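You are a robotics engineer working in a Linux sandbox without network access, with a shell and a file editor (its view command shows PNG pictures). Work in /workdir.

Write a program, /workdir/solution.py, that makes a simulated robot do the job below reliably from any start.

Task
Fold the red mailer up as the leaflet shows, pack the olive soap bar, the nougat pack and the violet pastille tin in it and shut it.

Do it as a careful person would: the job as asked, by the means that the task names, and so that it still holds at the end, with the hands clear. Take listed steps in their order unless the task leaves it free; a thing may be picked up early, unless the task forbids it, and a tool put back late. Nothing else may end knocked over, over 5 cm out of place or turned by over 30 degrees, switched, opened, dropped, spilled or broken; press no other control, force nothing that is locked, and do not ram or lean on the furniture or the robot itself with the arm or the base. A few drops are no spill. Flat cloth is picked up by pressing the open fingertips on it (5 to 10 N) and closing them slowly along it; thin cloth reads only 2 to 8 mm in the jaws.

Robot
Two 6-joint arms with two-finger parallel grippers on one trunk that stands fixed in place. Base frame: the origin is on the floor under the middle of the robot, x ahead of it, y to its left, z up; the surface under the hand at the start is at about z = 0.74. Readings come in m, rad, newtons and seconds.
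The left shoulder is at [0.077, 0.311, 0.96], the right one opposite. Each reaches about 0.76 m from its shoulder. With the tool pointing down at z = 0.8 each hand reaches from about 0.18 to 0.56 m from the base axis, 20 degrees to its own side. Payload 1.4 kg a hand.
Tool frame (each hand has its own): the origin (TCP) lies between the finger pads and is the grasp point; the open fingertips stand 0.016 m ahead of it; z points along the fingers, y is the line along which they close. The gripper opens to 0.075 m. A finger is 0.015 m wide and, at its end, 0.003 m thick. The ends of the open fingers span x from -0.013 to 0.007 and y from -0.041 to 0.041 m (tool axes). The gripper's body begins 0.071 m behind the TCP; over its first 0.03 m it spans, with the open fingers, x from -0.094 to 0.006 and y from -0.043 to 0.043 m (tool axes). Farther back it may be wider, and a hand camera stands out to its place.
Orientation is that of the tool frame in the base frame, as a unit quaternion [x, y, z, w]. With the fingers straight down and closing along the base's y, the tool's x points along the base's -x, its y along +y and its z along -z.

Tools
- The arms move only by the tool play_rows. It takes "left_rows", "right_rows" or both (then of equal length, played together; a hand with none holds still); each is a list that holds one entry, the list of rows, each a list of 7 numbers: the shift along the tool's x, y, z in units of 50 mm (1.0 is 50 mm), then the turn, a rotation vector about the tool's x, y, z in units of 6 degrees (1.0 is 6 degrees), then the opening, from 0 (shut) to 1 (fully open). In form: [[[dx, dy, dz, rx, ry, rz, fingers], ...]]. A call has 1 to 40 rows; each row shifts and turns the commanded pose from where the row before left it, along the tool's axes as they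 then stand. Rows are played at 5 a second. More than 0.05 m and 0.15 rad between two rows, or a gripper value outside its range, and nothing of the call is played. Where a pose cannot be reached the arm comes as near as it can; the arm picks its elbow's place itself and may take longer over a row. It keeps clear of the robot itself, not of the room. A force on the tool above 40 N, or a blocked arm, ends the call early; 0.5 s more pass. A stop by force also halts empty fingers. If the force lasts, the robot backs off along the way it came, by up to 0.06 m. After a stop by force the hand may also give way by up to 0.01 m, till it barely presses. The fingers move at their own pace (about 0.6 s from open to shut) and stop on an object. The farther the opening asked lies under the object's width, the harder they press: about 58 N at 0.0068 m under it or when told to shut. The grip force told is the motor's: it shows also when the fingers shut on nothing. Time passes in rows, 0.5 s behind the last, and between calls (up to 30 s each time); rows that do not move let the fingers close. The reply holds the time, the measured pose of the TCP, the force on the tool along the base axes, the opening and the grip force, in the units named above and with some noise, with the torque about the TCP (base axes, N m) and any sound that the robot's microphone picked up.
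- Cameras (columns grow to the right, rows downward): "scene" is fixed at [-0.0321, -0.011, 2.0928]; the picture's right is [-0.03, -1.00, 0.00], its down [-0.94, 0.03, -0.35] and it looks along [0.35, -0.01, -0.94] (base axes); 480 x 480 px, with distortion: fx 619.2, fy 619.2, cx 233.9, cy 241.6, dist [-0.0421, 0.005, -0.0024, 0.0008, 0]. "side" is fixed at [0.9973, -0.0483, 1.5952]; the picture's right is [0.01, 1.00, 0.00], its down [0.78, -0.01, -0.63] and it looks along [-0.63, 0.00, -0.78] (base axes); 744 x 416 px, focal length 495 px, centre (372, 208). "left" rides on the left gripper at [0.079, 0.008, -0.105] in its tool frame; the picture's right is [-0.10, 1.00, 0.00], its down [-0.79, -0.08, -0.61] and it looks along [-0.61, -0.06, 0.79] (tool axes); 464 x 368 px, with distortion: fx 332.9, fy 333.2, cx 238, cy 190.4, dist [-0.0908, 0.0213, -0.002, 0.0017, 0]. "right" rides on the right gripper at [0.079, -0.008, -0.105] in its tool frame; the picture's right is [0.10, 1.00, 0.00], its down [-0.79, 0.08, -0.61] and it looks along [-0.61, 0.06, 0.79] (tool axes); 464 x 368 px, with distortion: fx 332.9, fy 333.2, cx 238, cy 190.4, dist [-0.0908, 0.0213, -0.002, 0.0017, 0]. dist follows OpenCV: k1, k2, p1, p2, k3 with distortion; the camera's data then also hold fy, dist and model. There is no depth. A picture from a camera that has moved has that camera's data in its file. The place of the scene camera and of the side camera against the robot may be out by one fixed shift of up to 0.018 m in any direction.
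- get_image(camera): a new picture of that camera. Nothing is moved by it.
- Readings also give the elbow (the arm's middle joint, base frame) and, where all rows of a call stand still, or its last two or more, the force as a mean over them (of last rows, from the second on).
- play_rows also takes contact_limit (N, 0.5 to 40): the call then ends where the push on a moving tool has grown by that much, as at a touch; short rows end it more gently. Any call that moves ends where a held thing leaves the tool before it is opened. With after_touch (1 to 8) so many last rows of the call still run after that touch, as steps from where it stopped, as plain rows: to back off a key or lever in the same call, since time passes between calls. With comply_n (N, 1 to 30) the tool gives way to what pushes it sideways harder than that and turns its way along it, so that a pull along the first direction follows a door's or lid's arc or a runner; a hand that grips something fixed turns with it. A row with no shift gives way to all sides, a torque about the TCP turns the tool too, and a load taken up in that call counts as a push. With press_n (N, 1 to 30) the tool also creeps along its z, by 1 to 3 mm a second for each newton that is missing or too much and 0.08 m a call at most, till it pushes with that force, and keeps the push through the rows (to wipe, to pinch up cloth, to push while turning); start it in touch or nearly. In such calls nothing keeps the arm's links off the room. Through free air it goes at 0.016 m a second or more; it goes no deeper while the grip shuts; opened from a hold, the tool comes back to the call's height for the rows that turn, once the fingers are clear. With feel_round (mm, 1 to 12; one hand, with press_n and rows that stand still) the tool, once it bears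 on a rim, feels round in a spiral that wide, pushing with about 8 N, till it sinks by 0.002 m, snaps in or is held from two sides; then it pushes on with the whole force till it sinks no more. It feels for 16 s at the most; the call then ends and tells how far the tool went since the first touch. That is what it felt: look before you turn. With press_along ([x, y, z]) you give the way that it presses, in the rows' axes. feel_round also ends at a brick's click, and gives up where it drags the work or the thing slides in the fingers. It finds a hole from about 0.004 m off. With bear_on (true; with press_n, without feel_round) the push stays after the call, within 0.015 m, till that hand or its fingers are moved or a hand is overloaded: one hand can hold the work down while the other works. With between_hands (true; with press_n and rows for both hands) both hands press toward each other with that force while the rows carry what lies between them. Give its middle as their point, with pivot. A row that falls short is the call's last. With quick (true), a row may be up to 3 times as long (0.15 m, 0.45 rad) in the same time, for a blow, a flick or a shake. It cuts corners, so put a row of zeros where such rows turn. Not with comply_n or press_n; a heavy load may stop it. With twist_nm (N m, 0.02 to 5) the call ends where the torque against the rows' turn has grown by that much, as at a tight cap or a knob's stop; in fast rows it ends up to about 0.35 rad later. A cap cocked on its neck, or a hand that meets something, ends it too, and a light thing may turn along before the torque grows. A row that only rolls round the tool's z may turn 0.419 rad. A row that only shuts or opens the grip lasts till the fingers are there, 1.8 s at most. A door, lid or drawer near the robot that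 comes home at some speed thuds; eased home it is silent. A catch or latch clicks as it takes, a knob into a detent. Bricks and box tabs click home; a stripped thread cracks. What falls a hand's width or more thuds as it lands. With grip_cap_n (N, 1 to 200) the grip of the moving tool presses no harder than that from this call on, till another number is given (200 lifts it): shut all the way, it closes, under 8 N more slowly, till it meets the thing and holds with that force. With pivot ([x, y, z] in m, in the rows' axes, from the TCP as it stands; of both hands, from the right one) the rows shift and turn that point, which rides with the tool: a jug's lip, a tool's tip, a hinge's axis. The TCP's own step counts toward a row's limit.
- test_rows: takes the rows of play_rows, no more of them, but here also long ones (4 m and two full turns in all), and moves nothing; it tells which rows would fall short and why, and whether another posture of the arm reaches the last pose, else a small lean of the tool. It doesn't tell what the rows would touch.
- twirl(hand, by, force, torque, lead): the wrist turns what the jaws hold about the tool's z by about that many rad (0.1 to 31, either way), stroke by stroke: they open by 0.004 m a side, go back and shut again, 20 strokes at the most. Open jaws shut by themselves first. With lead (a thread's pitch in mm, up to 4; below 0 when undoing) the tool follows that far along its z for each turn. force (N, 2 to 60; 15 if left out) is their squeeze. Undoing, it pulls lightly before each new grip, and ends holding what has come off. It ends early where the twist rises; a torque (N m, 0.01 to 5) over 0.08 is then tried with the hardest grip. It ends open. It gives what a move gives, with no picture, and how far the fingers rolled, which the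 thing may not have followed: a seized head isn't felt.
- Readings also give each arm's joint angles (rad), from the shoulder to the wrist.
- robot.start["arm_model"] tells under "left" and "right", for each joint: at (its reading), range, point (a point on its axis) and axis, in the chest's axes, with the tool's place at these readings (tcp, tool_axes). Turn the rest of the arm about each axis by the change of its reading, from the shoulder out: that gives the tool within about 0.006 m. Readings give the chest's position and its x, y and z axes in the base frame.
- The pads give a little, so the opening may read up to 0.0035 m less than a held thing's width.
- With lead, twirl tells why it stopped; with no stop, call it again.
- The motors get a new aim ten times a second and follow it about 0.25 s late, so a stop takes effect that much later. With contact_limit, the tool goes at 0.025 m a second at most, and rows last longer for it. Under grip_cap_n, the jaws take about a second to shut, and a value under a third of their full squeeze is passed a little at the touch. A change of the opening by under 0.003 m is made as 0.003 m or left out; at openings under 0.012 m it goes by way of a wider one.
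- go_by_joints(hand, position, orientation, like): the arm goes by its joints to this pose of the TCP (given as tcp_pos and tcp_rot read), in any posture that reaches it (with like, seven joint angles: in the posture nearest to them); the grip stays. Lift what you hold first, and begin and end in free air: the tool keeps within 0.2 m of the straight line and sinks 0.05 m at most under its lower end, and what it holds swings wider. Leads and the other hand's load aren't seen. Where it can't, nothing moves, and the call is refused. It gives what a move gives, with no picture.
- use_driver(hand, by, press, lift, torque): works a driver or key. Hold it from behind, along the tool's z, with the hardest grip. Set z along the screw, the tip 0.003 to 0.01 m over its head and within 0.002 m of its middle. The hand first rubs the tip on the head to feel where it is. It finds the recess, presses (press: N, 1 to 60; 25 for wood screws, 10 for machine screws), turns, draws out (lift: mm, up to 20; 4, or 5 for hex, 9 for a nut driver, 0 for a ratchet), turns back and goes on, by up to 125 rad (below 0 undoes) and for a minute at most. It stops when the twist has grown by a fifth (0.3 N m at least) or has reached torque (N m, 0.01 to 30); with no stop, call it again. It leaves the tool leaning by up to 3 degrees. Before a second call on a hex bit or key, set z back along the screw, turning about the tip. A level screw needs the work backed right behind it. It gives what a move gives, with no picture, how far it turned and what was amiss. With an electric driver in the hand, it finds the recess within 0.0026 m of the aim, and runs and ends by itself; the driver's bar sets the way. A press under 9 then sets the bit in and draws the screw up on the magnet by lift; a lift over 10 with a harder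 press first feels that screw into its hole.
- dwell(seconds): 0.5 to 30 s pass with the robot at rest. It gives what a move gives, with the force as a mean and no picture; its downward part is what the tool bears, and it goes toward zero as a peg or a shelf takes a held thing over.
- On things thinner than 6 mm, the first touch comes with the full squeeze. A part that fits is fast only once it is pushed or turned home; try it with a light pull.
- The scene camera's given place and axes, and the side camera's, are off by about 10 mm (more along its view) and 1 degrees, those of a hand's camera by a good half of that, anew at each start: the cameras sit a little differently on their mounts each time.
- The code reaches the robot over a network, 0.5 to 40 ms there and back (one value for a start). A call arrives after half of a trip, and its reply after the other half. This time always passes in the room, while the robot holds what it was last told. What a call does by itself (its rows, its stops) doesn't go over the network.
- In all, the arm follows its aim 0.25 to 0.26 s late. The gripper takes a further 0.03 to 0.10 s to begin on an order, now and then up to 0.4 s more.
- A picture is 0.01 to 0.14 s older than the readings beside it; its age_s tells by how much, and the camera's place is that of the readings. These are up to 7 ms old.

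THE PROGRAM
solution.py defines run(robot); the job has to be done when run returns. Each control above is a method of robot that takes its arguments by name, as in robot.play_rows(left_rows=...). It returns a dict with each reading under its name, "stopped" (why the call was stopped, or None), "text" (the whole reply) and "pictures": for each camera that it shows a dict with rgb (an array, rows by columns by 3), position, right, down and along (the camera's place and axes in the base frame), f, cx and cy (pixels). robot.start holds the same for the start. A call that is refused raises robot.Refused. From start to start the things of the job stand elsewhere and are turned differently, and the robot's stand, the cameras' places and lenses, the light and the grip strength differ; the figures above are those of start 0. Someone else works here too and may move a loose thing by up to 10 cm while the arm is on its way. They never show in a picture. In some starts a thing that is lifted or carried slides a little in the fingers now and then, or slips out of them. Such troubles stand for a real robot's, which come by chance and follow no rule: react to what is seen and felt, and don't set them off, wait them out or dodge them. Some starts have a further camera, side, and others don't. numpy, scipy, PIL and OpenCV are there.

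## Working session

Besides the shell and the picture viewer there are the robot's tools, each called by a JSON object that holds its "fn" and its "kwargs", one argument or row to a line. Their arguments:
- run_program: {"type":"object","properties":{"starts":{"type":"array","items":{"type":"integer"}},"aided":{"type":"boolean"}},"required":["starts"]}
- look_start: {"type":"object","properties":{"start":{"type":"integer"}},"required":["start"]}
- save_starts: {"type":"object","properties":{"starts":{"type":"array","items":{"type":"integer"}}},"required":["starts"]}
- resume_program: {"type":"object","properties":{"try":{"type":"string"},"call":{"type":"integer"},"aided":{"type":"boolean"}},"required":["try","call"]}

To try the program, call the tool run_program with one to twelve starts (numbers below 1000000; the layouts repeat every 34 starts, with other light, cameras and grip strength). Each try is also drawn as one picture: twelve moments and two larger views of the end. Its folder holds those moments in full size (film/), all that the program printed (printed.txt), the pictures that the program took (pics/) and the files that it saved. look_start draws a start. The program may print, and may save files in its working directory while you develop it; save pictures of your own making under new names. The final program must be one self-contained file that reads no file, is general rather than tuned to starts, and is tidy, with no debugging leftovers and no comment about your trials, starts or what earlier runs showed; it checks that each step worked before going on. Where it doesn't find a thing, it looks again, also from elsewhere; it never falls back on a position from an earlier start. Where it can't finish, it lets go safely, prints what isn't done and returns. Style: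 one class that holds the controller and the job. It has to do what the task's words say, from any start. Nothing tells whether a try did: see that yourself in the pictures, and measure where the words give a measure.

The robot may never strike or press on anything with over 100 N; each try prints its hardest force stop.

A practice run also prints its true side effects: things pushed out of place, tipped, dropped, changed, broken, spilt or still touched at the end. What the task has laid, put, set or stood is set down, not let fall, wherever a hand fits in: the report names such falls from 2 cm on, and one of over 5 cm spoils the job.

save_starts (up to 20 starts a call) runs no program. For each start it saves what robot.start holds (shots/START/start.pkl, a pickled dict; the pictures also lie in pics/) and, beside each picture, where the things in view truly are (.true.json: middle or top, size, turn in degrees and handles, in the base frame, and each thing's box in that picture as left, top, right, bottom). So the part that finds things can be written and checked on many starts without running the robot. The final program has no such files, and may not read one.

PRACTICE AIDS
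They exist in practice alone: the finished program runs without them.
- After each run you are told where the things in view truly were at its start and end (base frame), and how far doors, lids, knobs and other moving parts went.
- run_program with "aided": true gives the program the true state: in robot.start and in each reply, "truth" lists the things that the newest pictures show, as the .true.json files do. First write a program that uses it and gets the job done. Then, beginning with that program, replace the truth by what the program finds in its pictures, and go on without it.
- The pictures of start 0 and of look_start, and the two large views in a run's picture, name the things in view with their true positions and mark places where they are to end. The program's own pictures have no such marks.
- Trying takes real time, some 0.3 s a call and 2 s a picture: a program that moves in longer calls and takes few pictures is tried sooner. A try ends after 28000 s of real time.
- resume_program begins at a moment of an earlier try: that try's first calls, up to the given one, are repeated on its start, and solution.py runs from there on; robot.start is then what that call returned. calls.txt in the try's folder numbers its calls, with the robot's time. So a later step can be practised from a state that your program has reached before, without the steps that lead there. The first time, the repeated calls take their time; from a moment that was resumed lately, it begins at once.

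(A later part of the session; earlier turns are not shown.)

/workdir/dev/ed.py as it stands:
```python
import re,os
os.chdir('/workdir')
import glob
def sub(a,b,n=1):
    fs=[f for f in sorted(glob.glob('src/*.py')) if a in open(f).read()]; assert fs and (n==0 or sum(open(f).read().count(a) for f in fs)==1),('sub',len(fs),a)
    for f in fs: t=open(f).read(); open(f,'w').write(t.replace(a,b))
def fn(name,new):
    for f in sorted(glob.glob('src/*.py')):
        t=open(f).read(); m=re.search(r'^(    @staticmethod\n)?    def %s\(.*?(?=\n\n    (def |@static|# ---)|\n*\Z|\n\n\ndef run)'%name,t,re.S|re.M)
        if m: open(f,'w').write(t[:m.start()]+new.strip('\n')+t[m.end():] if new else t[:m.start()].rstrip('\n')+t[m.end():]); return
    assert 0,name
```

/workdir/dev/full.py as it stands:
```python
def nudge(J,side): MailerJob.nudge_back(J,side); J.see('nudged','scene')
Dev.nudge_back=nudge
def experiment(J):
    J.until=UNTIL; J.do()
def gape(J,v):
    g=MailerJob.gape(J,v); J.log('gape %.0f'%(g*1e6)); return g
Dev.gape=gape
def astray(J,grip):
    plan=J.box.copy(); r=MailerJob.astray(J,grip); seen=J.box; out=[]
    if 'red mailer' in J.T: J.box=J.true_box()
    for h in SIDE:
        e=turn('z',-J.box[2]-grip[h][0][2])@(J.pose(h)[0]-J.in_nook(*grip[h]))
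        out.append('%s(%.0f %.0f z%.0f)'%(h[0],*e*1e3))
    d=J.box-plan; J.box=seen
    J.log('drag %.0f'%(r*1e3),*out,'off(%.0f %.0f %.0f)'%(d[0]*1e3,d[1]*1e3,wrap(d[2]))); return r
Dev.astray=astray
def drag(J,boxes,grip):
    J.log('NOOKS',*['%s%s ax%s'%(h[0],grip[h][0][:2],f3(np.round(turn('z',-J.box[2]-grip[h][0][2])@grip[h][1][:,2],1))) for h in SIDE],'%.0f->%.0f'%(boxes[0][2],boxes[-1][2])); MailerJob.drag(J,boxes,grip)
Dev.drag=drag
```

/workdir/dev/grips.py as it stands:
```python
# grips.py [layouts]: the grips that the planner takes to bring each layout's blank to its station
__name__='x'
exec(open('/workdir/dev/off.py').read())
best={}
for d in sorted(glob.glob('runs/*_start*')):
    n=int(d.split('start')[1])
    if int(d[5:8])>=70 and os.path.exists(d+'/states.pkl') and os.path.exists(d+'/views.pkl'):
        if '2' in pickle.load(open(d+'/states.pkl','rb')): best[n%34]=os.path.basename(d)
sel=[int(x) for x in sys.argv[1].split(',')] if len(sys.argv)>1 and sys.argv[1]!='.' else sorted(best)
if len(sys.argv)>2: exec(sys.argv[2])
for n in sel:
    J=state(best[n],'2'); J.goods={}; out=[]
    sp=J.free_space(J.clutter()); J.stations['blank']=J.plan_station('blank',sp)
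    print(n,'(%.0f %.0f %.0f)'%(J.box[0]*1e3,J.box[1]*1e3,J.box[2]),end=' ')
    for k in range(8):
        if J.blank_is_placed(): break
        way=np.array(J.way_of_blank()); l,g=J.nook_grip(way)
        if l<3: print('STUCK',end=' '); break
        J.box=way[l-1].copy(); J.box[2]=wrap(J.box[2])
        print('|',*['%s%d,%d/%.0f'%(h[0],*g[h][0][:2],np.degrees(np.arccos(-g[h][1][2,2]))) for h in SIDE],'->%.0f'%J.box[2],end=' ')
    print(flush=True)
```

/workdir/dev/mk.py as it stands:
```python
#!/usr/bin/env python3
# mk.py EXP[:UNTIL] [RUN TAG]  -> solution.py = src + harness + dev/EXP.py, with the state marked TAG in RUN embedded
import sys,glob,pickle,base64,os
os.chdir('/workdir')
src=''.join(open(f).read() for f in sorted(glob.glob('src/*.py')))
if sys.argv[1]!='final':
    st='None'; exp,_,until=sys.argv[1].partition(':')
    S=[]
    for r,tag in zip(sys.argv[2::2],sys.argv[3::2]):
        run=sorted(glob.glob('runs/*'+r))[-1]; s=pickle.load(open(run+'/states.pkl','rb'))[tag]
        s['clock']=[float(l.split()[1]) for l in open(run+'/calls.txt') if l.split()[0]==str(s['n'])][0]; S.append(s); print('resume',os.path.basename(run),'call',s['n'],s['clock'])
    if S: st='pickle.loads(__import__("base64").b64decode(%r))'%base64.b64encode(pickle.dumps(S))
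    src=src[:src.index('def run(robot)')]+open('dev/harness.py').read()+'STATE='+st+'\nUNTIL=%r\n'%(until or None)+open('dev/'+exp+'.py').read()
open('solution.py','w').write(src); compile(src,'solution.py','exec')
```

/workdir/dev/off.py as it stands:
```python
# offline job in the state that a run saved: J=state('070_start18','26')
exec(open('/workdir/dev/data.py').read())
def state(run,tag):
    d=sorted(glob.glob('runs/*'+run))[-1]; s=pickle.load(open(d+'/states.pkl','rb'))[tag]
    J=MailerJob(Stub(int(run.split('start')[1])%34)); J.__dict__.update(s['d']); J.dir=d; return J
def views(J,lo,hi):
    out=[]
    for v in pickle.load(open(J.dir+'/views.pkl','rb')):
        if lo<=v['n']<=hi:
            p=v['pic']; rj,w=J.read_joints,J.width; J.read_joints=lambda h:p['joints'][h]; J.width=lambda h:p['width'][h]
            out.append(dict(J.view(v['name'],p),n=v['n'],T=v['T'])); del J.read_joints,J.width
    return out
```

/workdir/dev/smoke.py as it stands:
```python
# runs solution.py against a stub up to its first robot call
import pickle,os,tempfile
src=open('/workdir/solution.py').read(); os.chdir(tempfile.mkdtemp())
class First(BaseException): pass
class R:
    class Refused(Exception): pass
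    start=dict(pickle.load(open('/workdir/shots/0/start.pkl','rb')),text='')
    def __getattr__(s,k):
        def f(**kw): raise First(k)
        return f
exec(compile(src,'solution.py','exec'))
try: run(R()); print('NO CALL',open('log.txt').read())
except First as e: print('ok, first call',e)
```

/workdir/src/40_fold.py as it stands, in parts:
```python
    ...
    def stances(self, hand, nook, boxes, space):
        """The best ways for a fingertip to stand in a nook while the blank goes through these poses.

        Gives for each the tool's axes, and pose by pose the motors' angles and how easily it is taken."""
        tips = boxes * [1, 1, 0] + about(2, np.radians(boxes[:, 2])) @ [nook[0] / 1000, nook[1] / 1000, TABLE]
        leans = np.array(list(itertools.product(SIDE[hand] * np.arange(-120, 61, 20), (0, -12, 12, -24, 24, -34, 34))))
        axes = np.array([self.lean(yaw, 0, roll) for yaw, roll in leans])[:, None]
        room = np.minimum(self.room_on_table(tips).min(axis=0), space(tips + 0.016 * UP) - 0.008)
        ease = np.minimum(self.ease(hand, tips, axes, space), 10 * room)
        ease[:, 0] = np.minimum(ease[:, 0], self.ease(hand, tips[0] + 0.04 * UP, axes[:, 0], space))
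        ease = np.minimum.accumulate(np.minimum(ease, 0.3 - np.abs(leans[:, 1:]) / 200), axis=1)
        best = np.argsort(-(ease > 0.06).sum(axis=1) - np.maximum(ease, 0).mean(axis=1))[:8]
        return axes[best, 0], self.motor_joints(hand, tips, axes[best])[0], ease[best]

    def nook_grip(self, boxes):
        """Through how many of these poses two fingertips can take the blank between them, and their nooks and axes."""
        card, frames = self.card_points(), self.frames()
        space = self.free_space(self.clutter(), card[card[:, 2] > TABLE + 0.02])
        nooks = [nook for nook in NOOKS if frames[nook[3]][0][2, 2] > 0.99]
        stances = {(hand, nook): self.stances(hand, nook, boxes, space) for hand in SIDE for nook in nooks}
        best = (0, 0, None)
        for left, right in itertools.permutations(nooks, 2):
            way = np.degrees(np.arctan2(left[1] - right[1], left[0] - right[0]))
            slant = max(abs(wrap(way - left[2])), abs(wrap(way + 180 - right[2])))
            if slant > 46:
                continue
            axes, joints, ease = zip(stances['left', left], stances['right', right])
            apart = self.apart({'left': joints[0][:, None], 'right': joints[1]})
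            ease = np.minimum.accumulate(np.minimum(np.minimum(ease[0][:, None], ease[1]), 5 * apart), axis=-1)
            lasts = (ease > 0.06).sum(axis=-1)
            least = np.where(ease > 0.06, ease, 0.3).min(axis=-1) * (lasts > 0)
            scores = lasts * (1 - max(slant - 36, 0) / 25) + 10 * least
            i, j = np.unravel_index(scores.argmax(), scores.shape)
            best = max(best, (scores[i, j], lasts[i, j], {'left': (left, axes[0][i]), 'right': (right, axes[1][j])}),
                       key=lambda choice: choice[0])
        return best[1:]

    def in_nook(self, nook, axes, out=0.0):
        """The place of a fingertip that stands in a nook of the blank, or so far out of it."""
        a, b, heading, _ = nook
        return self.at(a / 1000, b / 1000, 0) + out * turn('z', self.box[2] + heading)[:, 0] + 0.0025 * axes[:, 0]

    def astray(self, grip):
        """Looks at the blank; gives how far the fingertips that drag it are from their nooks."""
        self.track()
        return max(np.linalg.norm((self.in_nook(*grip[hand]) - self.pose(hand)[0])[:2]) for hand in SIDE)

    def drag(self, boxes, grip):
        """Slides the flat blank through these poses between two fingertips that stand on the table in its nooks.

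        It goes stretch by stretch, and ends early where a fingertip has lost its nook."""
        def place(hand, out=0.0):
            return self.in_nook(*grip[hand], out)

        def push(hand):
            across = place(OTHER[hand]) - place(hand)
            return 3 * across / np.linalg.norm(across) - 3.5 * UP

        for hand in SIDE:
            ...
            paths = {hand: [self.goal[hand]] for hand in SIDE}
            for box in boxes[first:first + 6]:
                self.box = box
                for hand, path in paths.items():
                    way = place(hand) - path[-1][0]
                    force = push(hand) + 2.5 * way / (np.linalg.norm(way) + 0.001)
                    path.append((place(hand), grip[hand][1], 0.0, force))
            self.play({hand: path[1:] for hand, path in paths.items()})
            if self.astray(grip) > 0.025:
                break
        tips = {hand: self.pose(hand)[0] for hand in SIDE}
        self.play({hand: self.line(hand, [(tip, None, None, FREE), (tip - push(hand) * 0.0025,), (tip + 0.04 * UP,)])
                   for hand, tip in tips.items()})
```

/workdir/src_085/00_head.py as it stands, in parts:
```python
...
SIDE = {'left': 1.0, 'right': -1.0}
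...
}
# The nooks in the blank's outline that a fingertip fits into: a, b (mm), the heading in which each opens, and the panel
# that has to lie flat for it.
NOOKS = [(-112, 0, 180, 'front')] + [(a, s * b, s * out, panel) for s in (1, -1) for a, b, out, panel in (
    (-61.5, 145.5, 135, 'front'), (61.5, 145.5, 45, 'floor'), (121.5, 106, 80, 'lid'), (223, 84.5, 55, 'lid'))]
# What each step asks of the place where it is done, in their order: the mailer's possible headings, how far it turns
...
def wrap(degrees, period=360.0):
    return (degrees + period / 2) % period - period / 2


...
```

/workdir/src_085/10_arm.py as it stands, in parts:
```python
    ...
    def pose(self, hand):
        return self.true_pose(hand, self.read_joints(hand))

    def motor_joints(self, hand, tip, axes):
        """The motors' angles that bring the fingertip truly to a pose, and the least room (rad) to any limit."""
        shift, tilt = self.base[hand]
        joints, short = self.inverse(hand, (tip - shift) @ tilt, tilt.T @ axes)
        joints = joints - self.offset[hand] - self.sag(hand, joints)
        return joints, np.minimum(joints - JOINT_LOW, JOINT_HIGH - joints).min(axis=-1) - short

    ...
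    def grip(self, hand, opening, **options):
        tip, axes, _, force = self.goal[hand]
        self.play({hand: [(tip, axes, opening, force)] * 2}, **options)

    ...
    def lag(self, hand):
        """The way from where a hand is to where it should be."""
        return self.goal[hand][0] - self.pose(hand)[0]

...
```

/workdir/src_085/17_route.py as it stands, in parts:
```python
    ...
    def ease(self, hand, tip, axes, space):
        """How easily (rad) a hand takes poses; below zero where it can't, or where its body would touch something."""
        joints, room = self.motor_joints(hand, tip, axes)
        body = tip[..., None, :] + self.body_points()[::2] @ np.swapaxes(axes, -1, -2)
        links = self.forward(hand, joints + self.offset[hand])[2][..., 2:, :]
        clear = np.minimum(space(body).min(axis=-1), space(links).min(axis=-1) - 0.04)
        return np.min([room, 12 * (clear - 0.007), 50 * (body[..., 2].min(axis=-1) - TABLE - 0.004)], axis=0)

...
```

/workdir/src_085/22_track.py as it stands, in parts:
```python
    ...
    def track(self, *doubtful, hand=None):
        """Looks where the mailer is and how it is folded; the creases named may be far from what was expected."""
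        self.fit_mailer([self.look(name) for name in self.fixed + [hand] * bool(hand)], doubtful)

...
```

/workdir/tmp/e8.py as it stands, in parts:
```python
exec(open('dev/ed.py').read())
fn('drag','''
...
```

View /workdir/runs/088_start3409/film.png

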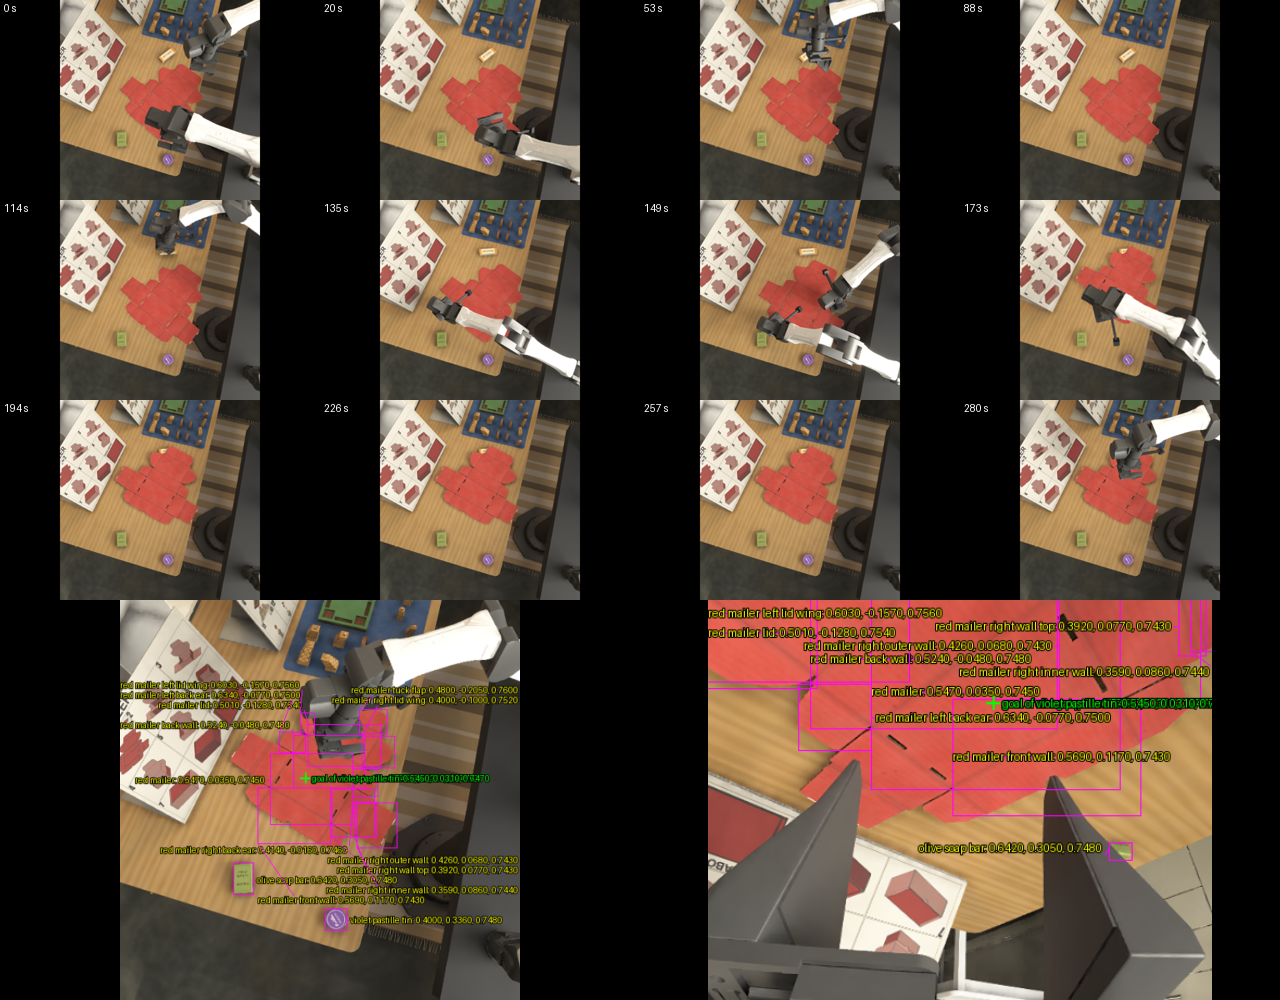

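```bash
cd /workdir && cat > tmp/e9.py <<'E'
exec(open('dev/ed.py').read())
sub("""# The nooks in the blank's outline that a fingertip fits into: a, b (mm), the heading in which each opens, and the panel
# that has to lie flat for it.
NOOKS = [(-112, 0, 180, 'front')] + [(a, s * b, s * out, panel) for s in (1, -1) for a, b, out, panel in (
    (-61.5, 145.5, 135, 'front'), (61.5, 145.5, 45, 'floor'), (121.5, 106, 80, 'lid'), (223, 84.5, 55, 'lid'))]""",
"""# The nooks in the blank's outline that hold a fingertip and are too wide to wedge it: a, b (mm), the heading in which
# each opens, and the panel that has to lie flat for it.
NOOKS = [(-112, 0, 180, 'front')] + [(a, s * b, s * out, panel) for s in (1, -1) for a, b, out, panel in (
    (-61.5, 145.5, 135, 'front'), (61.5, 145.5, 45, 'floor'), (223, 84.5, 55, 'lid'))]""")
sub("""        Gives for each the tool's axes, and pose by pose the motors' angles and how easily it is taken.\"\"\"""",
"""        Gives for each the tool's axes, how firmly it holds (a leaning finger may ride up on the card), and pose by
        pose the motors' angles and how easily it is taken.\"\"\"""")
sub("""        ease = np.minimum.accumulate(np.minimum(ease, 0.3 - np.abs(leans[:, 1:]) / 200), axis=1)
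        best = np.argsort(-(ease > 0.06).sum(axis=1) - np.maximum(ease, 0).mean(axis=1))[:8]
        return axes[best, 0], self.motor_joints(hand, tips, axes[best])[0], ease[best]""",
"""        ease, firm = np.minimum.accumulate(np.minimum(ease, 0.3), axis=1), 1 - np.abs(leans[:, 1] / 38) ** 3
        best = np.argsort(-firm * ((ease > 0.06).sum(axis=1) + 10 * np.maximum(ease, 0).mean(axis=1)))[:8]
        return axes[best, 0], firm[best], self.motor_joints(hand, tips, axes[best])[0], ease[best]""")
sub("axes, joints, ease = zip(stances","axes, firm, joints, ease = zip(stances")
sub("""            least = np.where(ease > 0.06, ease, 0.3).min(axis=-1) * (lasts > 0)
            scores = lasts * (1 - max(slant - 36, 0) / 25) + 10 * least""",
"""            least = np.where(ease > 0.06, ease, 0.3).min(axis=-1)
            scores = (lasts > 2) * (lasts + 10 * least) * np.outer(*firm) * (1 - max(slant - 36, 0) / 25)""")
fn('astray','''    def astray(self, grip):
        """Looks whether the blank has left the way it is dragged along, or a fingertip has lost its nook."""
        box = self.box
        self.track()
        slips = [(self.in_nook(*grip[hand]) - self.pose(hand)[0])[:2] for hand in SIDE]
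        return (np.linalg.norm(slips, axis=1).max() > 0.022 or np.linalg.norm(self.box[:2] - box[:2]) > 0.035
                or abs(wrap(self.box[2] - box[2])) > 17)
''')
sub("It goes stretch by stretch, and ends early where a fingertip has lost its nook.","It goes stretch by stretch, and ends early where the blank has gone astray.")
sub("if self.astray(grip) > 0.025:","if self.astray(grip):")
E
python3 tmp/e9.py; sed -i "s/J.log('drag %.0f'%(r\*1e3),/J.log('drag'+'!'*int(r),/" dev/full.py; export OMP_NUM_THREADS=1; python3 dev/grips.py 3,9,10,11,12,13,14,15,17,18,22,27,28,29,30,32,33
```

```text
3 (457 -190 114) | l61,-145/24 r-61,145/12 ->-141 | l-61,-145/0 r223,84/0 ->-94 | l-112,0/0 r223,-84/0 ->-66 
9 (508 111 -114) | l-112,0/0 r223,-84/0 ->-66 
10 (326 45 4) | l61,145/12 r61,-145/0 ->-57 
11 (528 -88 163) | l-61,-145/24 r223,84/0 ->-93 | l-61,145/12 r223,-84/0 ->-66 
12 (461 -246 88) | l61,145/12 r-61,-145/12 ->-34 | l-61,145/0 r61,-145/0 ->-66 
13 (482 33 155) | l-61,-145/12 r223,84/0 ->-89 | l-61,145/12 r61,-145/0 ->-66 
14 (528 -178 166) | l61,-145/12 r61,145/12 ->-71 
15 (354 -54 29) | l61,145/12 r-61,-145/0 ->-66 
17 (444 1 -13) | l-61,145/0 r61,-145/0 ->-66 
18 (463 78 -5) | l-61,145/0 r61,-145/0 ->-56 | l-61,145/12 r223,-84/0 ->-70 
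22 (450 -53 -9) | l-61,145/0 r61,-145/0 ->-66 
27 (454 23 -6) | l-61,145/0 r61,-145/0 ->-64 
28 (482 -129 -22) | l-61,145/12 r61,-145/0 ->-64 
29 (370 33 -91) | l-61,145/0 r223,-84/0 ->-66 
30 (399 -76 -7) | l-61,145/0 r61,-145/0 ->-66 
32 (498 -54 -117) | l-112,0/12 r223,84/12 ->-66 
33 (490 -77 100) | l61,145/12 r-112,0/12 ->-59 
```

```bash
cd /workdir && export OMP_NUM_THREADS=1
python3 dev/mk.py "full:raising the front" && python3 dev/smoke.py 2>&1 | tail -3
```

```text
ok, first call play_rows
```

{"fn": "run_program", "kwargs": {
  "starts": [3403,3409,6811,6812,6813,6814,3432,6833,3410,3429,3418,3428],
  "aided": true
}}

```text
start 3403: the program ran to its end; ended at 382 s after 242 calls; force stops 0; side effects: none; picture: runs/089_start3403/film.png
truly, at the start (base frame, m): red mailer middle [0.46, -0.189, 0.741], turned 24.0 degrees; olive soap bar middle [0.378, 0.127, 0.748], turned 115.0 degrees; red mailer inside top [0.458, -0.185, 0.743], turned 24.0 degrees; nougat pack middle [0.558, -0.375, 0.748], turned -121.0 degrees; violet pastille tin middle [0.677, 0.062, 0.748], turned -92.0 degrees; red mailer left outer wall middle [0.346, -0.24, 0.741], turned to -0.0 degrees (shut 90.0, open 0.0); red mailer left wall top middle [0.314, -0.255, 0.741], turned to -0.0 degrees (shut 90.0, open 0.0); red mailer left back ear middle [0.321, -0.159, 0.741], turned to 0.0 degrees (shut 90.0, open 0.0); red mailer left inner wall middle [0.283, -0.269, 0.741], turned to -0.0 degrees (shut 90.0, open 0.0); red mailer tuck flap middle [0.357, 0.039, 0.741], turned to -0.0 degrees (shut 90.0, open 0.0); red mailer left lid wing middle [0.294, -0.078, 0.741], turned to 0.0 degrees (shut 90.0, open 0.0); red mailer left front ear middle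 [0.391, -0.312, 0.741], turned to -0.0 degrees (shut 90.0, open 0.0); red mailer lid middle [0.39, -0.035, 0.741], turned to -0.0 degrees (shut 90.0, open 0.0); red mailer back wall middle [0.424, -0.111, 0.741], turned to -0.0 degrees (shut 90.0, open 0.0); red mailer front wall middle [0.495, -0.267, 0.741], turned to 0.0 degrees (shut 90.0, open 0.0); red mailer right lid wing middle [0.486, 0.009, 0.741], turned to 0.0 degrees (shut 90.0, open 0.0)
truly, at the end (base frame, m): red mailer middle [0.41, -0.039, 0.742], turned -158.0 degrees; olive soap bar middle [0.592, 0.191, 0.748], turned 70.0 degrees; red mailer inside top [0.411, -0.043, 0.743], turned -158.0 degrees; nougat pack middle [0.604, -0.37, 0.748], turned -71.0 degrees; violet pastille tin middle [0.677, 0.062, 0.748], turned -92.0 degrees
truly, parts that move: red mailer left outer wall turns from 90 (shut) to 0 (open) degrees: -0 at the start, -0.3 to 1.7 on the way, -0 at the end; red mailer left wall top turns from 90 (shut) to 0 (open) degrees: -0 at the start, -0.2 to 0.1 on the way, 0 at the end; red mailer left back ear turns from 90 (shut) to 0 (open) degrees: 0 at the start, -0.1 to 0.3 on the way, 0.3 at the end; red mailer left inner wall turns from 90 (shut) to 0 (open) degrees: -0 at the start, -0.2 to 0.1 on the way, -0 at the end; red mailer tuck flap turns from 90 (shut) to 0 (open) degrees: -0 at the start, -0 to 0.1 on the way, 0.1 at the end; red mailer left lid wing turns from 90 (shut) to 0 (open) degrees: 0 at the start, 0 to 0 on the way, 0 at the end; red mailer left front ear turns from 90 (shut) to 0 (open) degrees: -0 at the start, -1.2 to 1.4 on the way, 1.1 at the end; red mailer lid turns from 90 (shut) to 0 (open) degrees: -0 at the start, -0 to 0.1 on the way,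 -0 at the end

start 3409: the program ran to its end; ended at 165 s after 84 calls; force stops 0; side effects: none; picture: runs/089_start3409/film.png
truly, at the start (base frame, m): red mailer middle [0.51, 0.11, 0.741], turned 156.0 degrees; olive soap bar middle [0.642, 0.305, 0.748], turned 20.0 degrees; red mailer inside top [0.508, 0.106, 0.743], turned 156.0 degrees; nougat pack middle [0.548, -0.198, 0.748], turned -34.0 degrees; violet pastille tin middle [0.4, 0.336, 0.748], turned -42.0 degrees; red mailer right lid wing middle [0.345, -0.003, 0.741], turned to 0.0 degrees (shut 90.0, open 0.0); red mailer tuck flap middle [0.408, -0.118, 0.741], turned to -0.0 degrees (shut 90.0, open 0.0); red mailer right inner wall middle [0.332, 0.189, 0.741], turned to -0.0 degrees (shut 90.0, open 0.0); red mailer lid middle [0.441, -0.045, 0.741], turned to -0.0 degrees (shut 90.0, open 0.0); red mailer right wall top middle [0.364, 0.175, 0.741], turned to -0.0 degrees (shut 90.0, open 0.0); red mailer right front ear middle [0.44, 0.233, 0.741], turned to -0.0 degrees (shut 90.0, open 0.0); red mailer right outer wall middle [0.395, 0.161, 0.741], turned to -0.0 degrees (shut 90.0, open 0.0); red mailer right back ear middle [0.372, 0.079, 0.741], turned to 0.0 degrees (shut 90.0, open 0.0); red mailer back wall middle [0.475, 0.031, 0.741], turned to -0.0 degrees (shut 90.0, open 0.0); red mailer left lid wing middle [0.537, -0.088, 0.741], turned to 0.0 degrees (shut 90.0, open 0.0); red mailer front wall middle [0.544, 0.188, 0.741], turned to 0.0 degrees (shut 90.0, open 0.0)
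truly, at the end (base frame, m): red mailer middle [0.449, 0.122, 0.742], turned -155.0 degrees; olive soap bar middle [0.642, 0.305, 0.748], turned 20.0 degrees; red mailer inside top [0.451, 0.119, 0.743], turned -155.0 degrees; nougat pack middle [0.551, -0.216, 0.748], turned -70.0 degrees; violet pastille tin middle [0.4, 0.336, 0.748], turned -42.0 degrees
truly, parts that move: red mailer right lid wing turns from 90 (shut) to 0 (open) degrees: 0 at the start, 0 to 0 on the way, 0 at the end; red mailer tuck flap turns from 90 (shut) to 0 (open) degrees: -0 at the start, -0 to -0 on the way, 0 at the end; red mailer right inner wall turns from 90 (shut) to 0 (open) degrees: -0 at the start, -0 to -0 on the way, -0 at the end; red mailer lid turns from 90 (shut) to 0 (open) degrees: -0 at the start, -0 to -0 on the way, -0 at the end; red mailer right wall top turns from 90 (shut) to 0 (open) degrees: -0 at the start, -0 to -0 on the way, -0 at the end; red mailer right front ear turns from 90 (shut) to 0 (open) degrees: -0 at the start, -0 to -0 on the way, 0 at the end; red mailer right outer wall turns from 90 (shut) to 0 (open) degrees: -0 at the start, -0 to -0 on the way, -0 at the end; red mailer right back ear turns from 90 (shut) to 0 (open) degrees: 0 at the start, 0 to 0 on the way, 0 at the end

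start 6811: the program ran to its end; ended at 231 s after 150 calls; force stops 0; side effects: none; picture: runs/089_start6811/film.png
truly, at the start (base frame, m): red mailer middle [0.531, -0.088, 0.741], turned 73.0 degrees; olive soap bar middle [0.451, 0.244, 0.748], turned -168.0 degrees; red mailer inside top [0.527, -0.087, 0.743], turned 73.0 degrees; nougat pack middle [0.359, -0.323, 0.748], turned -116.0 degrees; violet pastille tin middle [0.354, 0.169, 0.748], turned 8.0 degrees; red mailer left lid wing middle [0.338, -0.139, 0.741], turned to 0.0 degrees (shut 90.0, open 0.0); red mailer lid middle [0.368, -0.038, 0.741], turned to -0.0 degrees (shut 90.0, open 0.0); red mailer tuck flap middle [0.292, -0.015, 0.741], turned to -0.0 degrees (shut 90.0, open 0.0); red mailer left back ear middle [0.417, -0.172, 0.741], turned to 0.0 degrees (shut 90.0, open 0.0); red mailer right lid wing middle [0.399, 0.062, 0.741], turned to 0.0 degrees (shut 90.0, open 0.0); red mailer back wall middle [0.449, -0.063, 0.741], turned to -0.0 degrees (shut 90.0, open 0.0); red mailer left outer wall middle [0.494, -0.207, 0.741], turned to -0.0 degrees (shut 90.0, open 0.0); red mailer left wall top middle [0.484, -0.241, 0.741], turned to 0.0 degrees (shut 90.0, open 0.0); red mailer left inner wall middle [0.474, -0.273, 0.741], turned to 0.0 degrees (shut 90.0, open 0.0); red mailer right back ear middle [0.483, 0.046, 0.741], turned to 0.0 degrees (shut 90.0, open 0.0); small tower leg middle [0.349, -0.414, 0.766], turned -90.0 degrees
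truly, at the end (base frame, m): red mailer middle [0.418, 0.022, 0.742], turned -155.0 degrees; olive soap bar middle [0.601, 0.231, 0.748], turned -130.0 degrees; red mailer inside top [0.42, 0.018, 0.743], turned -155.0 degrees; nougat pack middle [0.359, -0.323, 0.748], turned -116.0 degrees; violet pastille tin middle [0.663, 0.165, 0.749], turned 48.0 degrees; red mailer front wall middle [0.382, 0.099, 0.742], turned to -0.0 degrees (shut 90.0, open 0.0); red mailer left front ear middle [0.486, 0.146, 0.742], turned to 0.0 degrees (shut 90.0, open 0.0); small tower leg middle [0.349, -0.546, 0.766], turned 0.0 degrees
truly, parts that move: red mailer left lid wing turns from 90 (shut) to 0 (open) degrees: 0 at the start, 0 to 0 on the way, 0 at the end; red mailer lid turns from 90 (shut) to 0 (open) degrees: -0 at the start, -0 to -0 on the way, -0 at the end; red mailer tuck flap turns from 90 (shut) to 0 (open) degrees: -0 at the start, -0 to -0 on the way, 0 at the end; red mailer left back ear turns from 90 (shut) to 0 (open) degrees: 0 at the start, 0 to 0 on the way, 0 at the end; red mailer right lid wing turns from 90 (shut) to 0 (open) degrees: 0 at the start, 0 to 0 on the way, 0 at the end; red mailer back wall turns from 90 (shut) to 0 (open) degrees: -0 at the start, -0 to -0 on the way, 0 at the end; red mailer left outer wall turns from 90 (shut) to 0 (open) degrees: -0 at the start, -0 to -0 on the way, 0 at the end; red mailer left wall top turns from 90 (shut) to 0 (open) degrees: 0 at the start, 0 to 0 on the way, 0 at the end

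start 6812: the program ran to its end; ended at 229 s after 160 calls; force stops 0; side effects: none; picture: runs/089_start6812/film.png
truly, at the start (base frame, m): red mailer middle [0.463, -0.247, 0.741], turned -2.0 degrees; olive soap bar middle [0.412, 0.178, 0.748], turned -151.0 degrees; red mailer inside top [0.463, -0.243, 0.743], turned -2.0 degrees; nougat pack middle [0.359, -0.417, 0.748], turned 88.0 degrees; violet pastille tin middle [0.331, 0.04, 0.748], turned 84.0 degrees; red mailer left inner wall middle [0.269, -0.241, 0.741], turned to 0.0 degrees (shut 90.0, open 0.0); red mailer left lid wing middle [0.362, -0.074, 0.741], turned to 0.0 degrees (shut 90.0, open 0.0); red mailer left wall top middle [0.303, -0.242, 0.741], turned to 0.0 degrees (shut 90.0, open 0.0); red mailer left front ear middle [0.347, -0.327, 0.741], turned to -0.0 degrees (shut 90.0, open 0.0); red mailer left outer wall middle [0.338, -0.243, 0.741], turned to -0.0 degrees (shut 90.0, open 0.0); small tower leg middle [0.299, -0.464, 0.766], turned -90.0 degrees; red mailer tuck flap middle [0.47, 0.003, 0.741], turned to -0.0 degrees (shut 90.0, open 0.0); red mailer left back ear middle [0.351, -0.159, 0.741], turned to 0.0 degrees (shut 90.0, open 0.0); red mailer lid middle [0.467, -0.077, 0.741], turned to -0.0 degrees (shut 90.0, open 0.0); tower arch middle [0.368, -0.485, 0.762], turned -90.0 degrees; red mailer front wall middle [0.46, -0.332, 0.741], turned to 0.0 degrees (shut 90.0, open 0.0)
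truly, at the end (base frame, m): red mailer middle [0.405, -0.033, 0.742], turned -157.0 degrees; olive soap bar middle [0.412, 0.178, 0.748], turned -151.0 degrees; red mailer inside top [0.407, -0.037, 0.743], turned -157.0 degrees; nougat pack middle [0.359, -0.417, 0.748], turned 88.0 degrees; violet pastille tin middle [0.317, 0.155, 0.749], turned 58.0 degrees; small tower leg middle [0.299, -0.464, 0.766], turned -90.0 degrees; small tower leg middle [0.305, -0.533, 0.766], turned 90.0 degrees; small tower leg middle [0.299, -0.596, 0.766], turned 0.0 degrees; small tower leg middle [0.299, -0.653, 0.766], turned -90.0 degrees
truly, parts that move: red mailer left inner wall turns from 90 (shut) to 0 (open) degrees: 0 at the start, 0 to 0 on the way, 0 at the end; red mailer left lid wing turns from 90 (shut) to 0 (open) degrees: 0 at the start, 0 to 0 on the way, -0 at the end; red mailer left wall top turns from 90 (shut) to 0 (open) degrees: 0 at the start, 0 to 0.1 on the way, 0.1 at the end; red mailer left front ear turns from 90 (shut) to 0 (open) degrees: -0 at the start, -0 to 0.3 on the way, 0.1 at the end; red mailer left outer wall turns from 90 (shut) to 0 (open) degrees: -0 at the start, -0 to 0.2 on the way, 0 at the end; red mailer tuck flap turns from 90 (shut) to 0 (open) degrees: -0 at the start, -0 to -0 on the way, 0 at the end; red mailer left back ear turns from 90 (shut) to 0 (open) degrees: 0 at the start, 0 to 0.4 on the way, 0.4 at the end; red mailer lid turns from 90 (shut) to 0 (open) degrees: -0 at the start, -0 to -0 on the way, 0 at the end
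While moving the pastille tin aside: stopped in row 3 (left hand): the held thing left the tool; the commanded pose is now the measured one

start 6813: the program ran to its end; ended at 193 s after 126 calls; force stops 0; side effects: none; picture: runs/089_start6813/film.png
truly, at the start (base frame, m): red mailer middle [0.485, 0.033, 0.741], turned 65.0 degrees; olive soap bar middle [0.378, 0.28, 0.748], turned 36.0 degrees; red mailer inside top [0.481, 0.034, 0.743], turned 65.0 degrees; nougat pack middle [0.473, -0.257, 0.748], turned 125.0 degrees; violet pastille tin middle [0.275, 0.278, 0.748], turned -39.0 degrees; red mailer tuck flap middle [0.258, 0.137, 0.741], turned to -0.0 degrees (shut 90.0, open 0.0); red mailer lid middle [0.331, 0.103, 0.741], turned to -0.0 degrees (shut 90.0, open 0.0); red mailer right lid wing middle [0.375, 0.199, 0.741], turned to 0.0 degrees (shut 90.0, open 0.0); red mailer left lid wing middle [0.287, 0.008, 0.741], turned to 0.0 degrees (shut 90.0, open 0.0); red mailer left back ear middle [0.361, -0.036, 0.741], turned to 0.0 degrees (shut 90.0, open 0.0); red mailer back wall middle [0.407, 0.068, 0.741], turned to -0.0 degrees (shut 90.0, open 0.0); red mailer right back ear middle [0.456, 0.171, 0.741], turned to 0.0 degrees (shut 90.0, open 0.0); red mailer left inner wall middle [0.404, -0.144, 0.741], turned to 0.0 degrees (shut 90.0, open 0.0); red mailer left wall top middle [0.419, -0.113, 0.741], turned to 0.0 degrees (shut 90.0, open 0.0); red mailer left outer wall middle [0.433, -0.081, 0.741], turned to -0.0 degrees (shut 90.0, open 0.0); red mailer right outer wall middle [0.537, 0.146, 0.741], turned to -0.0 degrees (shut 90.0, open 0.0)
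truly, at the end (base frame, m): red mailer middle [0.414, 0.069, 0.742], turned -162.0 degrees; olive soap bar middle [0.56, 0.297, 0.748], turned 70.0 degrees; red mailer inside top [0.416, 0.066, 0.743], turned -162.0 degrees; nougat pack middle [0.473, -0.257, 0.748], turned 125.0 degrees; violet pastille tin middle [0.275, 0.278, 0.748], turned -39.0 degrees; red mailer front wall middle [0.387, 0.15, 0.742], turned to 0.0 degrees (shut 90.0, open 0.0); red mailer right front ear middle [0.28, 0.113, 0.742], turned to 1.2 degrees (shut 90.0, open 0.0); small tower leg middle [0.299, -0.496, 0.766], turned 0.0 degrees; small tower leg middle [0.299, -0.553, 0.766], turned -90.0 degrees; small tower leg middle [0.305, -0.433, 0.766], turned 90.0 degrees; red mailer left front ear middle [0.495, 0.185, 0.742], turned to -0.0 degrees (shut 90.0, open 0.0); small tower leg middle [0.299, -0.364, 0.766], turned -90.0 degrees
truly, parts that move: red mailer tuck flap turns from 90 (shut) to 0 (open) degrees: -0 at the start, -0 to -0 on the way, 0 at the end; red mailer lid turns from 90 (shut) to 0 (open) degrees: -0 at the start, -0 to -0 on the way, 0 at the end; red mailer right lid wing turns from 90 (shut) to 0 (open) degrees: 0 at the start, 0 to 0 on the way, 0 at the end; red mailer left lid wing turns from 90 (shut) to 0 (open) degrees: 0 at the start, 0 to 0 on the way, 0 at the end; red mailer left back ear turns from 90 (shut) to 0 (open) degrees: 0 at the start, 0 to 0 on the way, 0 at the end; red mailer back wall turns from 90 (shut) to 0 (open) degrees: -0 at the start, -0 to -0 on the way, -0 at the end; red mailer right back ear turns from 90 (shut) to 0 (open) degrees: 0 at the start, 0 to 0 on the way, 0 at the end; red mailer left inner wall turns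 from 90 (shut) to 0 (open) degrees: 0 at the start, 0 to 0 on the way, 0 at the end

start 6814: the program ran to its end; ended at 288 s after 215 calls; force stops 0; side effects: none; picture: runs/089_start6814/film.png
truly, at the start (base frame, m): red mailer middle [0.531, -0.176, 0.741], turned 76.0 degrees; olive soap bar middle [0.439, 0.082, 0.748], turned 155.0 degrees; red mailer inside top [0.527, -0.175, 0.743], turned 76.0 degrees; nougat pack middle [0.414, -0.389, 0.748], turned 52.0 degrees; violet pastille tin middle [0.537, 0.171, 0.748], turned 47.0 degrees; red mailer left lid wing middle [0.341, -0.238, 0.741], turned to 0.0 degrees (shut 90.0, open 0.0); red mailer left back ear middle [0.423, -0.267, 0.741], turned to 0.0 degrees (shut 90.0, open 0.0); red mailer lid middle [0.366, -0.136, 0.741], turned to -0.0 degrees (shut 90.0, open 0.0); red mailer tuck flap middle [0.288, -0.117, 0.741], turned to -0.0 degrees (shut 90.0, open 0.0); red mailer back wall middle [0.448, -0.156, 0.741], turned to -0.0 degrees (shut 90.0, open 0.0); small tower leg middle [0.349, -0.464, 0.766], turned -90.0 degrees; red mailer left outer wall middle [0.502, -0.298, 0.741], turned to -0.0 degrees (shut 90.0, open 0.0); red mailer left wall top middle [0.493, -0.331, 0.741], turned to 0.0 degrees (shut 90.0, open 0.0); red mailer left inner wall middle [0.485, -0.365, 0.741], turned to 0.0 degrees (shut 90.0, open 0.0); red mailer right lid wing middle [0.391, -0.034, 0.741], turned to 0.0 degrees (shut 90.0, open 0.0); tower arch middle [0.418, -0.485, 0.762], turned -90.0 degrees
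truly, at the end (base frame, m): red mailer middle [0.419, -0.039, 0.742], turned -157.0 degrees; olive soap bar middle [0.67, -0.379, 0.748], turned 89.0 degrees; red mailer inside top [0.42, -0.043, 0.743], turned -157.0 degrees; nougat pack middle [0.351, -0.387, 0.748], turned 70.0 degrees; violet pastille tin middle [0.572, 0.2, 0.749], turned 42.0 degrees; small tower leg middle [0.349, -0.464, 0.766], turned -90.0 degrees; small tower leg middle [0.355, -0.533, 0.766], turned 90.0 degrees; tower arch middle [0.418, -0.485, 0.762], turned -90.0 degrees; small tower leg middle [0.349, -0.596, 0.766], turned 0.0 degrees; tower arch middle [0.418, -0.57, 0.762], turned -90.0 degrees; tower arch middle [0.47, -0.485, 0.762], turned -90.0 degrees; small tower leg middle [0.349, -0.653, 0.766], turned -90.0 degrees; tower arch middle [0.47, -0.57, 0.762], turned -90.0 degrees; red mailer right lid wing middle [0.388, -0.236, 0.742], turned to 0.2 degrees (shut 90.0, open 0.0); large tower leg middle [0.547, -0.481, 0.773], turned 180.0 degrees; narrow tower shaft middle [0.39, -0.71, 0.761], turned -90.0 degrees
truly, parts that move: red mailer left lid wing turns from 90 (shut) to 0 (open) degrees: 0 at the start, 0 to 0 on the way, 0 at the end; red mailer left back ear turns from 90 (shut) to 0 (open) degrees: 0 at the start, 0 to 0.5 on the way, 0.5 at the end; red mailer lid turns from 90 (shut) to 0 (open) degrees: -0 at the start, -0 to -0 on the way, -0 at the end; red mailer tuck flap turns from 90 (shut) to 0 (open) degrees: -0 at the start, -0 to -0 on the way, 0 at the end; red mailer back wall turns from 90 (shut) to 0 (open) degrees: -0 at the start, -0 to -0 on the way, 0 at the end; red mailer left outer wall turns from 90 (shut) to 0 (open) degrees: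 -0 at the start, -0 to -0 on the way, -0 at the end; red mailer left wall top turns from 90 (shut) to 0 (open) degrees: 0 at the start, 0 to 0 on the way, 0 at the end; red mailer left inner wall turns from 90 (shut) to 0 (open) degrees: 0 at the start, 0 to 0 on the way, 0 at the end

start 3432: the program ran to its end; ended at 150 s after 85 calls; force stops 0; side effects: none; picture: runs/089_start3432/film.png
truly, at the start (base frame, m): red mailer middle [0.5, -0.054, 0.741], turned 153.0 degrees; olive soap bar middle [0.646, 0.085, 0.748], turned -105.0 degrees; red mailer inside top [0.498, -0.058, 0.743], turned 153.0 degrees; nougat pack middle [0.49, -0.426, 0.748], turned -83.0 degrees; violet pastille tin middle [0.394, 0.142, 0.748], turned 63.0 degrees; red mailer right lid wing middle [0.329, -0.157, 0.741], turned to 0.0 degrees (shut 90.0, open 0.0); red mailer lid middle [0.422, -0.205, 0.741], turned to -0.0 degrees (shut 90.0, open 0.0); red mailer tuck flap middle [0.386, -0.276, 0.741], turned to -0.0 degrees (shut 90.0, open 0.0); red mailer right back ear middle [0.36, -0.077, 0.741], turned to 0.0 degrees (shut 90.0, open 0.0); red mailer back wall middle [0.461, -0.13, 0.741], turned to -0.0 degrees (shut 90.0, open 0.0); red mailer left lid wing middle [0.516, -0.253, 0.741], turned to 0.0 degrees (shut 90.0, open 0.0); red mailer right inner wall middle [0.327, 0.035, 0.741], turned to -0.0 degrees (shut 90.0, open 0.0); red mailer right outer wall middle [0.388, 0.003, 0.741], turned to -0.0 degrees (shut 90.0, open 0.0); red mailer right wall top middle [0.357, 0.019, 0.741], turned to -0.0 degrees (shut 90.0, open 0.0); red mailer left back ear middle [0.562, -0.181, 0.741], turned to 0.0 degrees (shut 90.0, open 0.0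); red mailer right front ear middle [0.437, 0.073, 0.741], turned to -0.0 degrees (shut 90.0, open 0.0)
truly, at the end (base frame, m): red mailer middle [0.444, -0.087, 0.742], turned -158.0 degrees; olive soap bar middle [0.646, 0.085, 0.748], turned -105.0 degrees; red mailer inside top [0.446, -0.091, 0.743], turned -158.0 degrees; nougat pack middle [0.448, -0.395, 0.748], turned -83.0 degrees; violet pastille tin middle [0.394, 0.142, 0.748], turned 63.0 degrees
truly, parts that move: red mailer right lid wing turns from 90 (shut) to 0 (open) degrees: 0 at the start, 0 to 0 on the way, 0 at the end; red mailer lid turns from 90 (shut) to 0 (open) degrees: -0 at the start, -0 to -0 on the way, -0 at the end; red mailer tuck flap turns from 90 (shut) to 0 (open) degrees: -0 at the start, -0 to -0 on the way, 0 at the end; red mailer right back ear turns from 90 (shut) to 0 (open) degrees: 0 at the start, 0 to 0 on the way, 0 at the end; red mailer back wall turns from 90 (shut) to 0 (open) degrees: -0 at the start, -0 to -0 on the way, 0 at the end; red mailer left lid wing turns from 90 (shut) to 0 (open) degrees: 0 at the start, 0 to 0 on the way, 0 at the end; red mailer right inner wall turns from 90 (shut) to 0 (open) degrees: -0 at the start, -0 to -0 on the way, -0 at the end; red mailer right outer wall turns from 90 (shut) to 0 (open) degrees: -0 at the start, -0 to -0 on the way, 0 at the end

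start 6833: the program ran to its end; ended at 308 s after 211 calls; force stops 1, the hardest at 40 N; side effects: none; picture: runs/089_start6833/film.png
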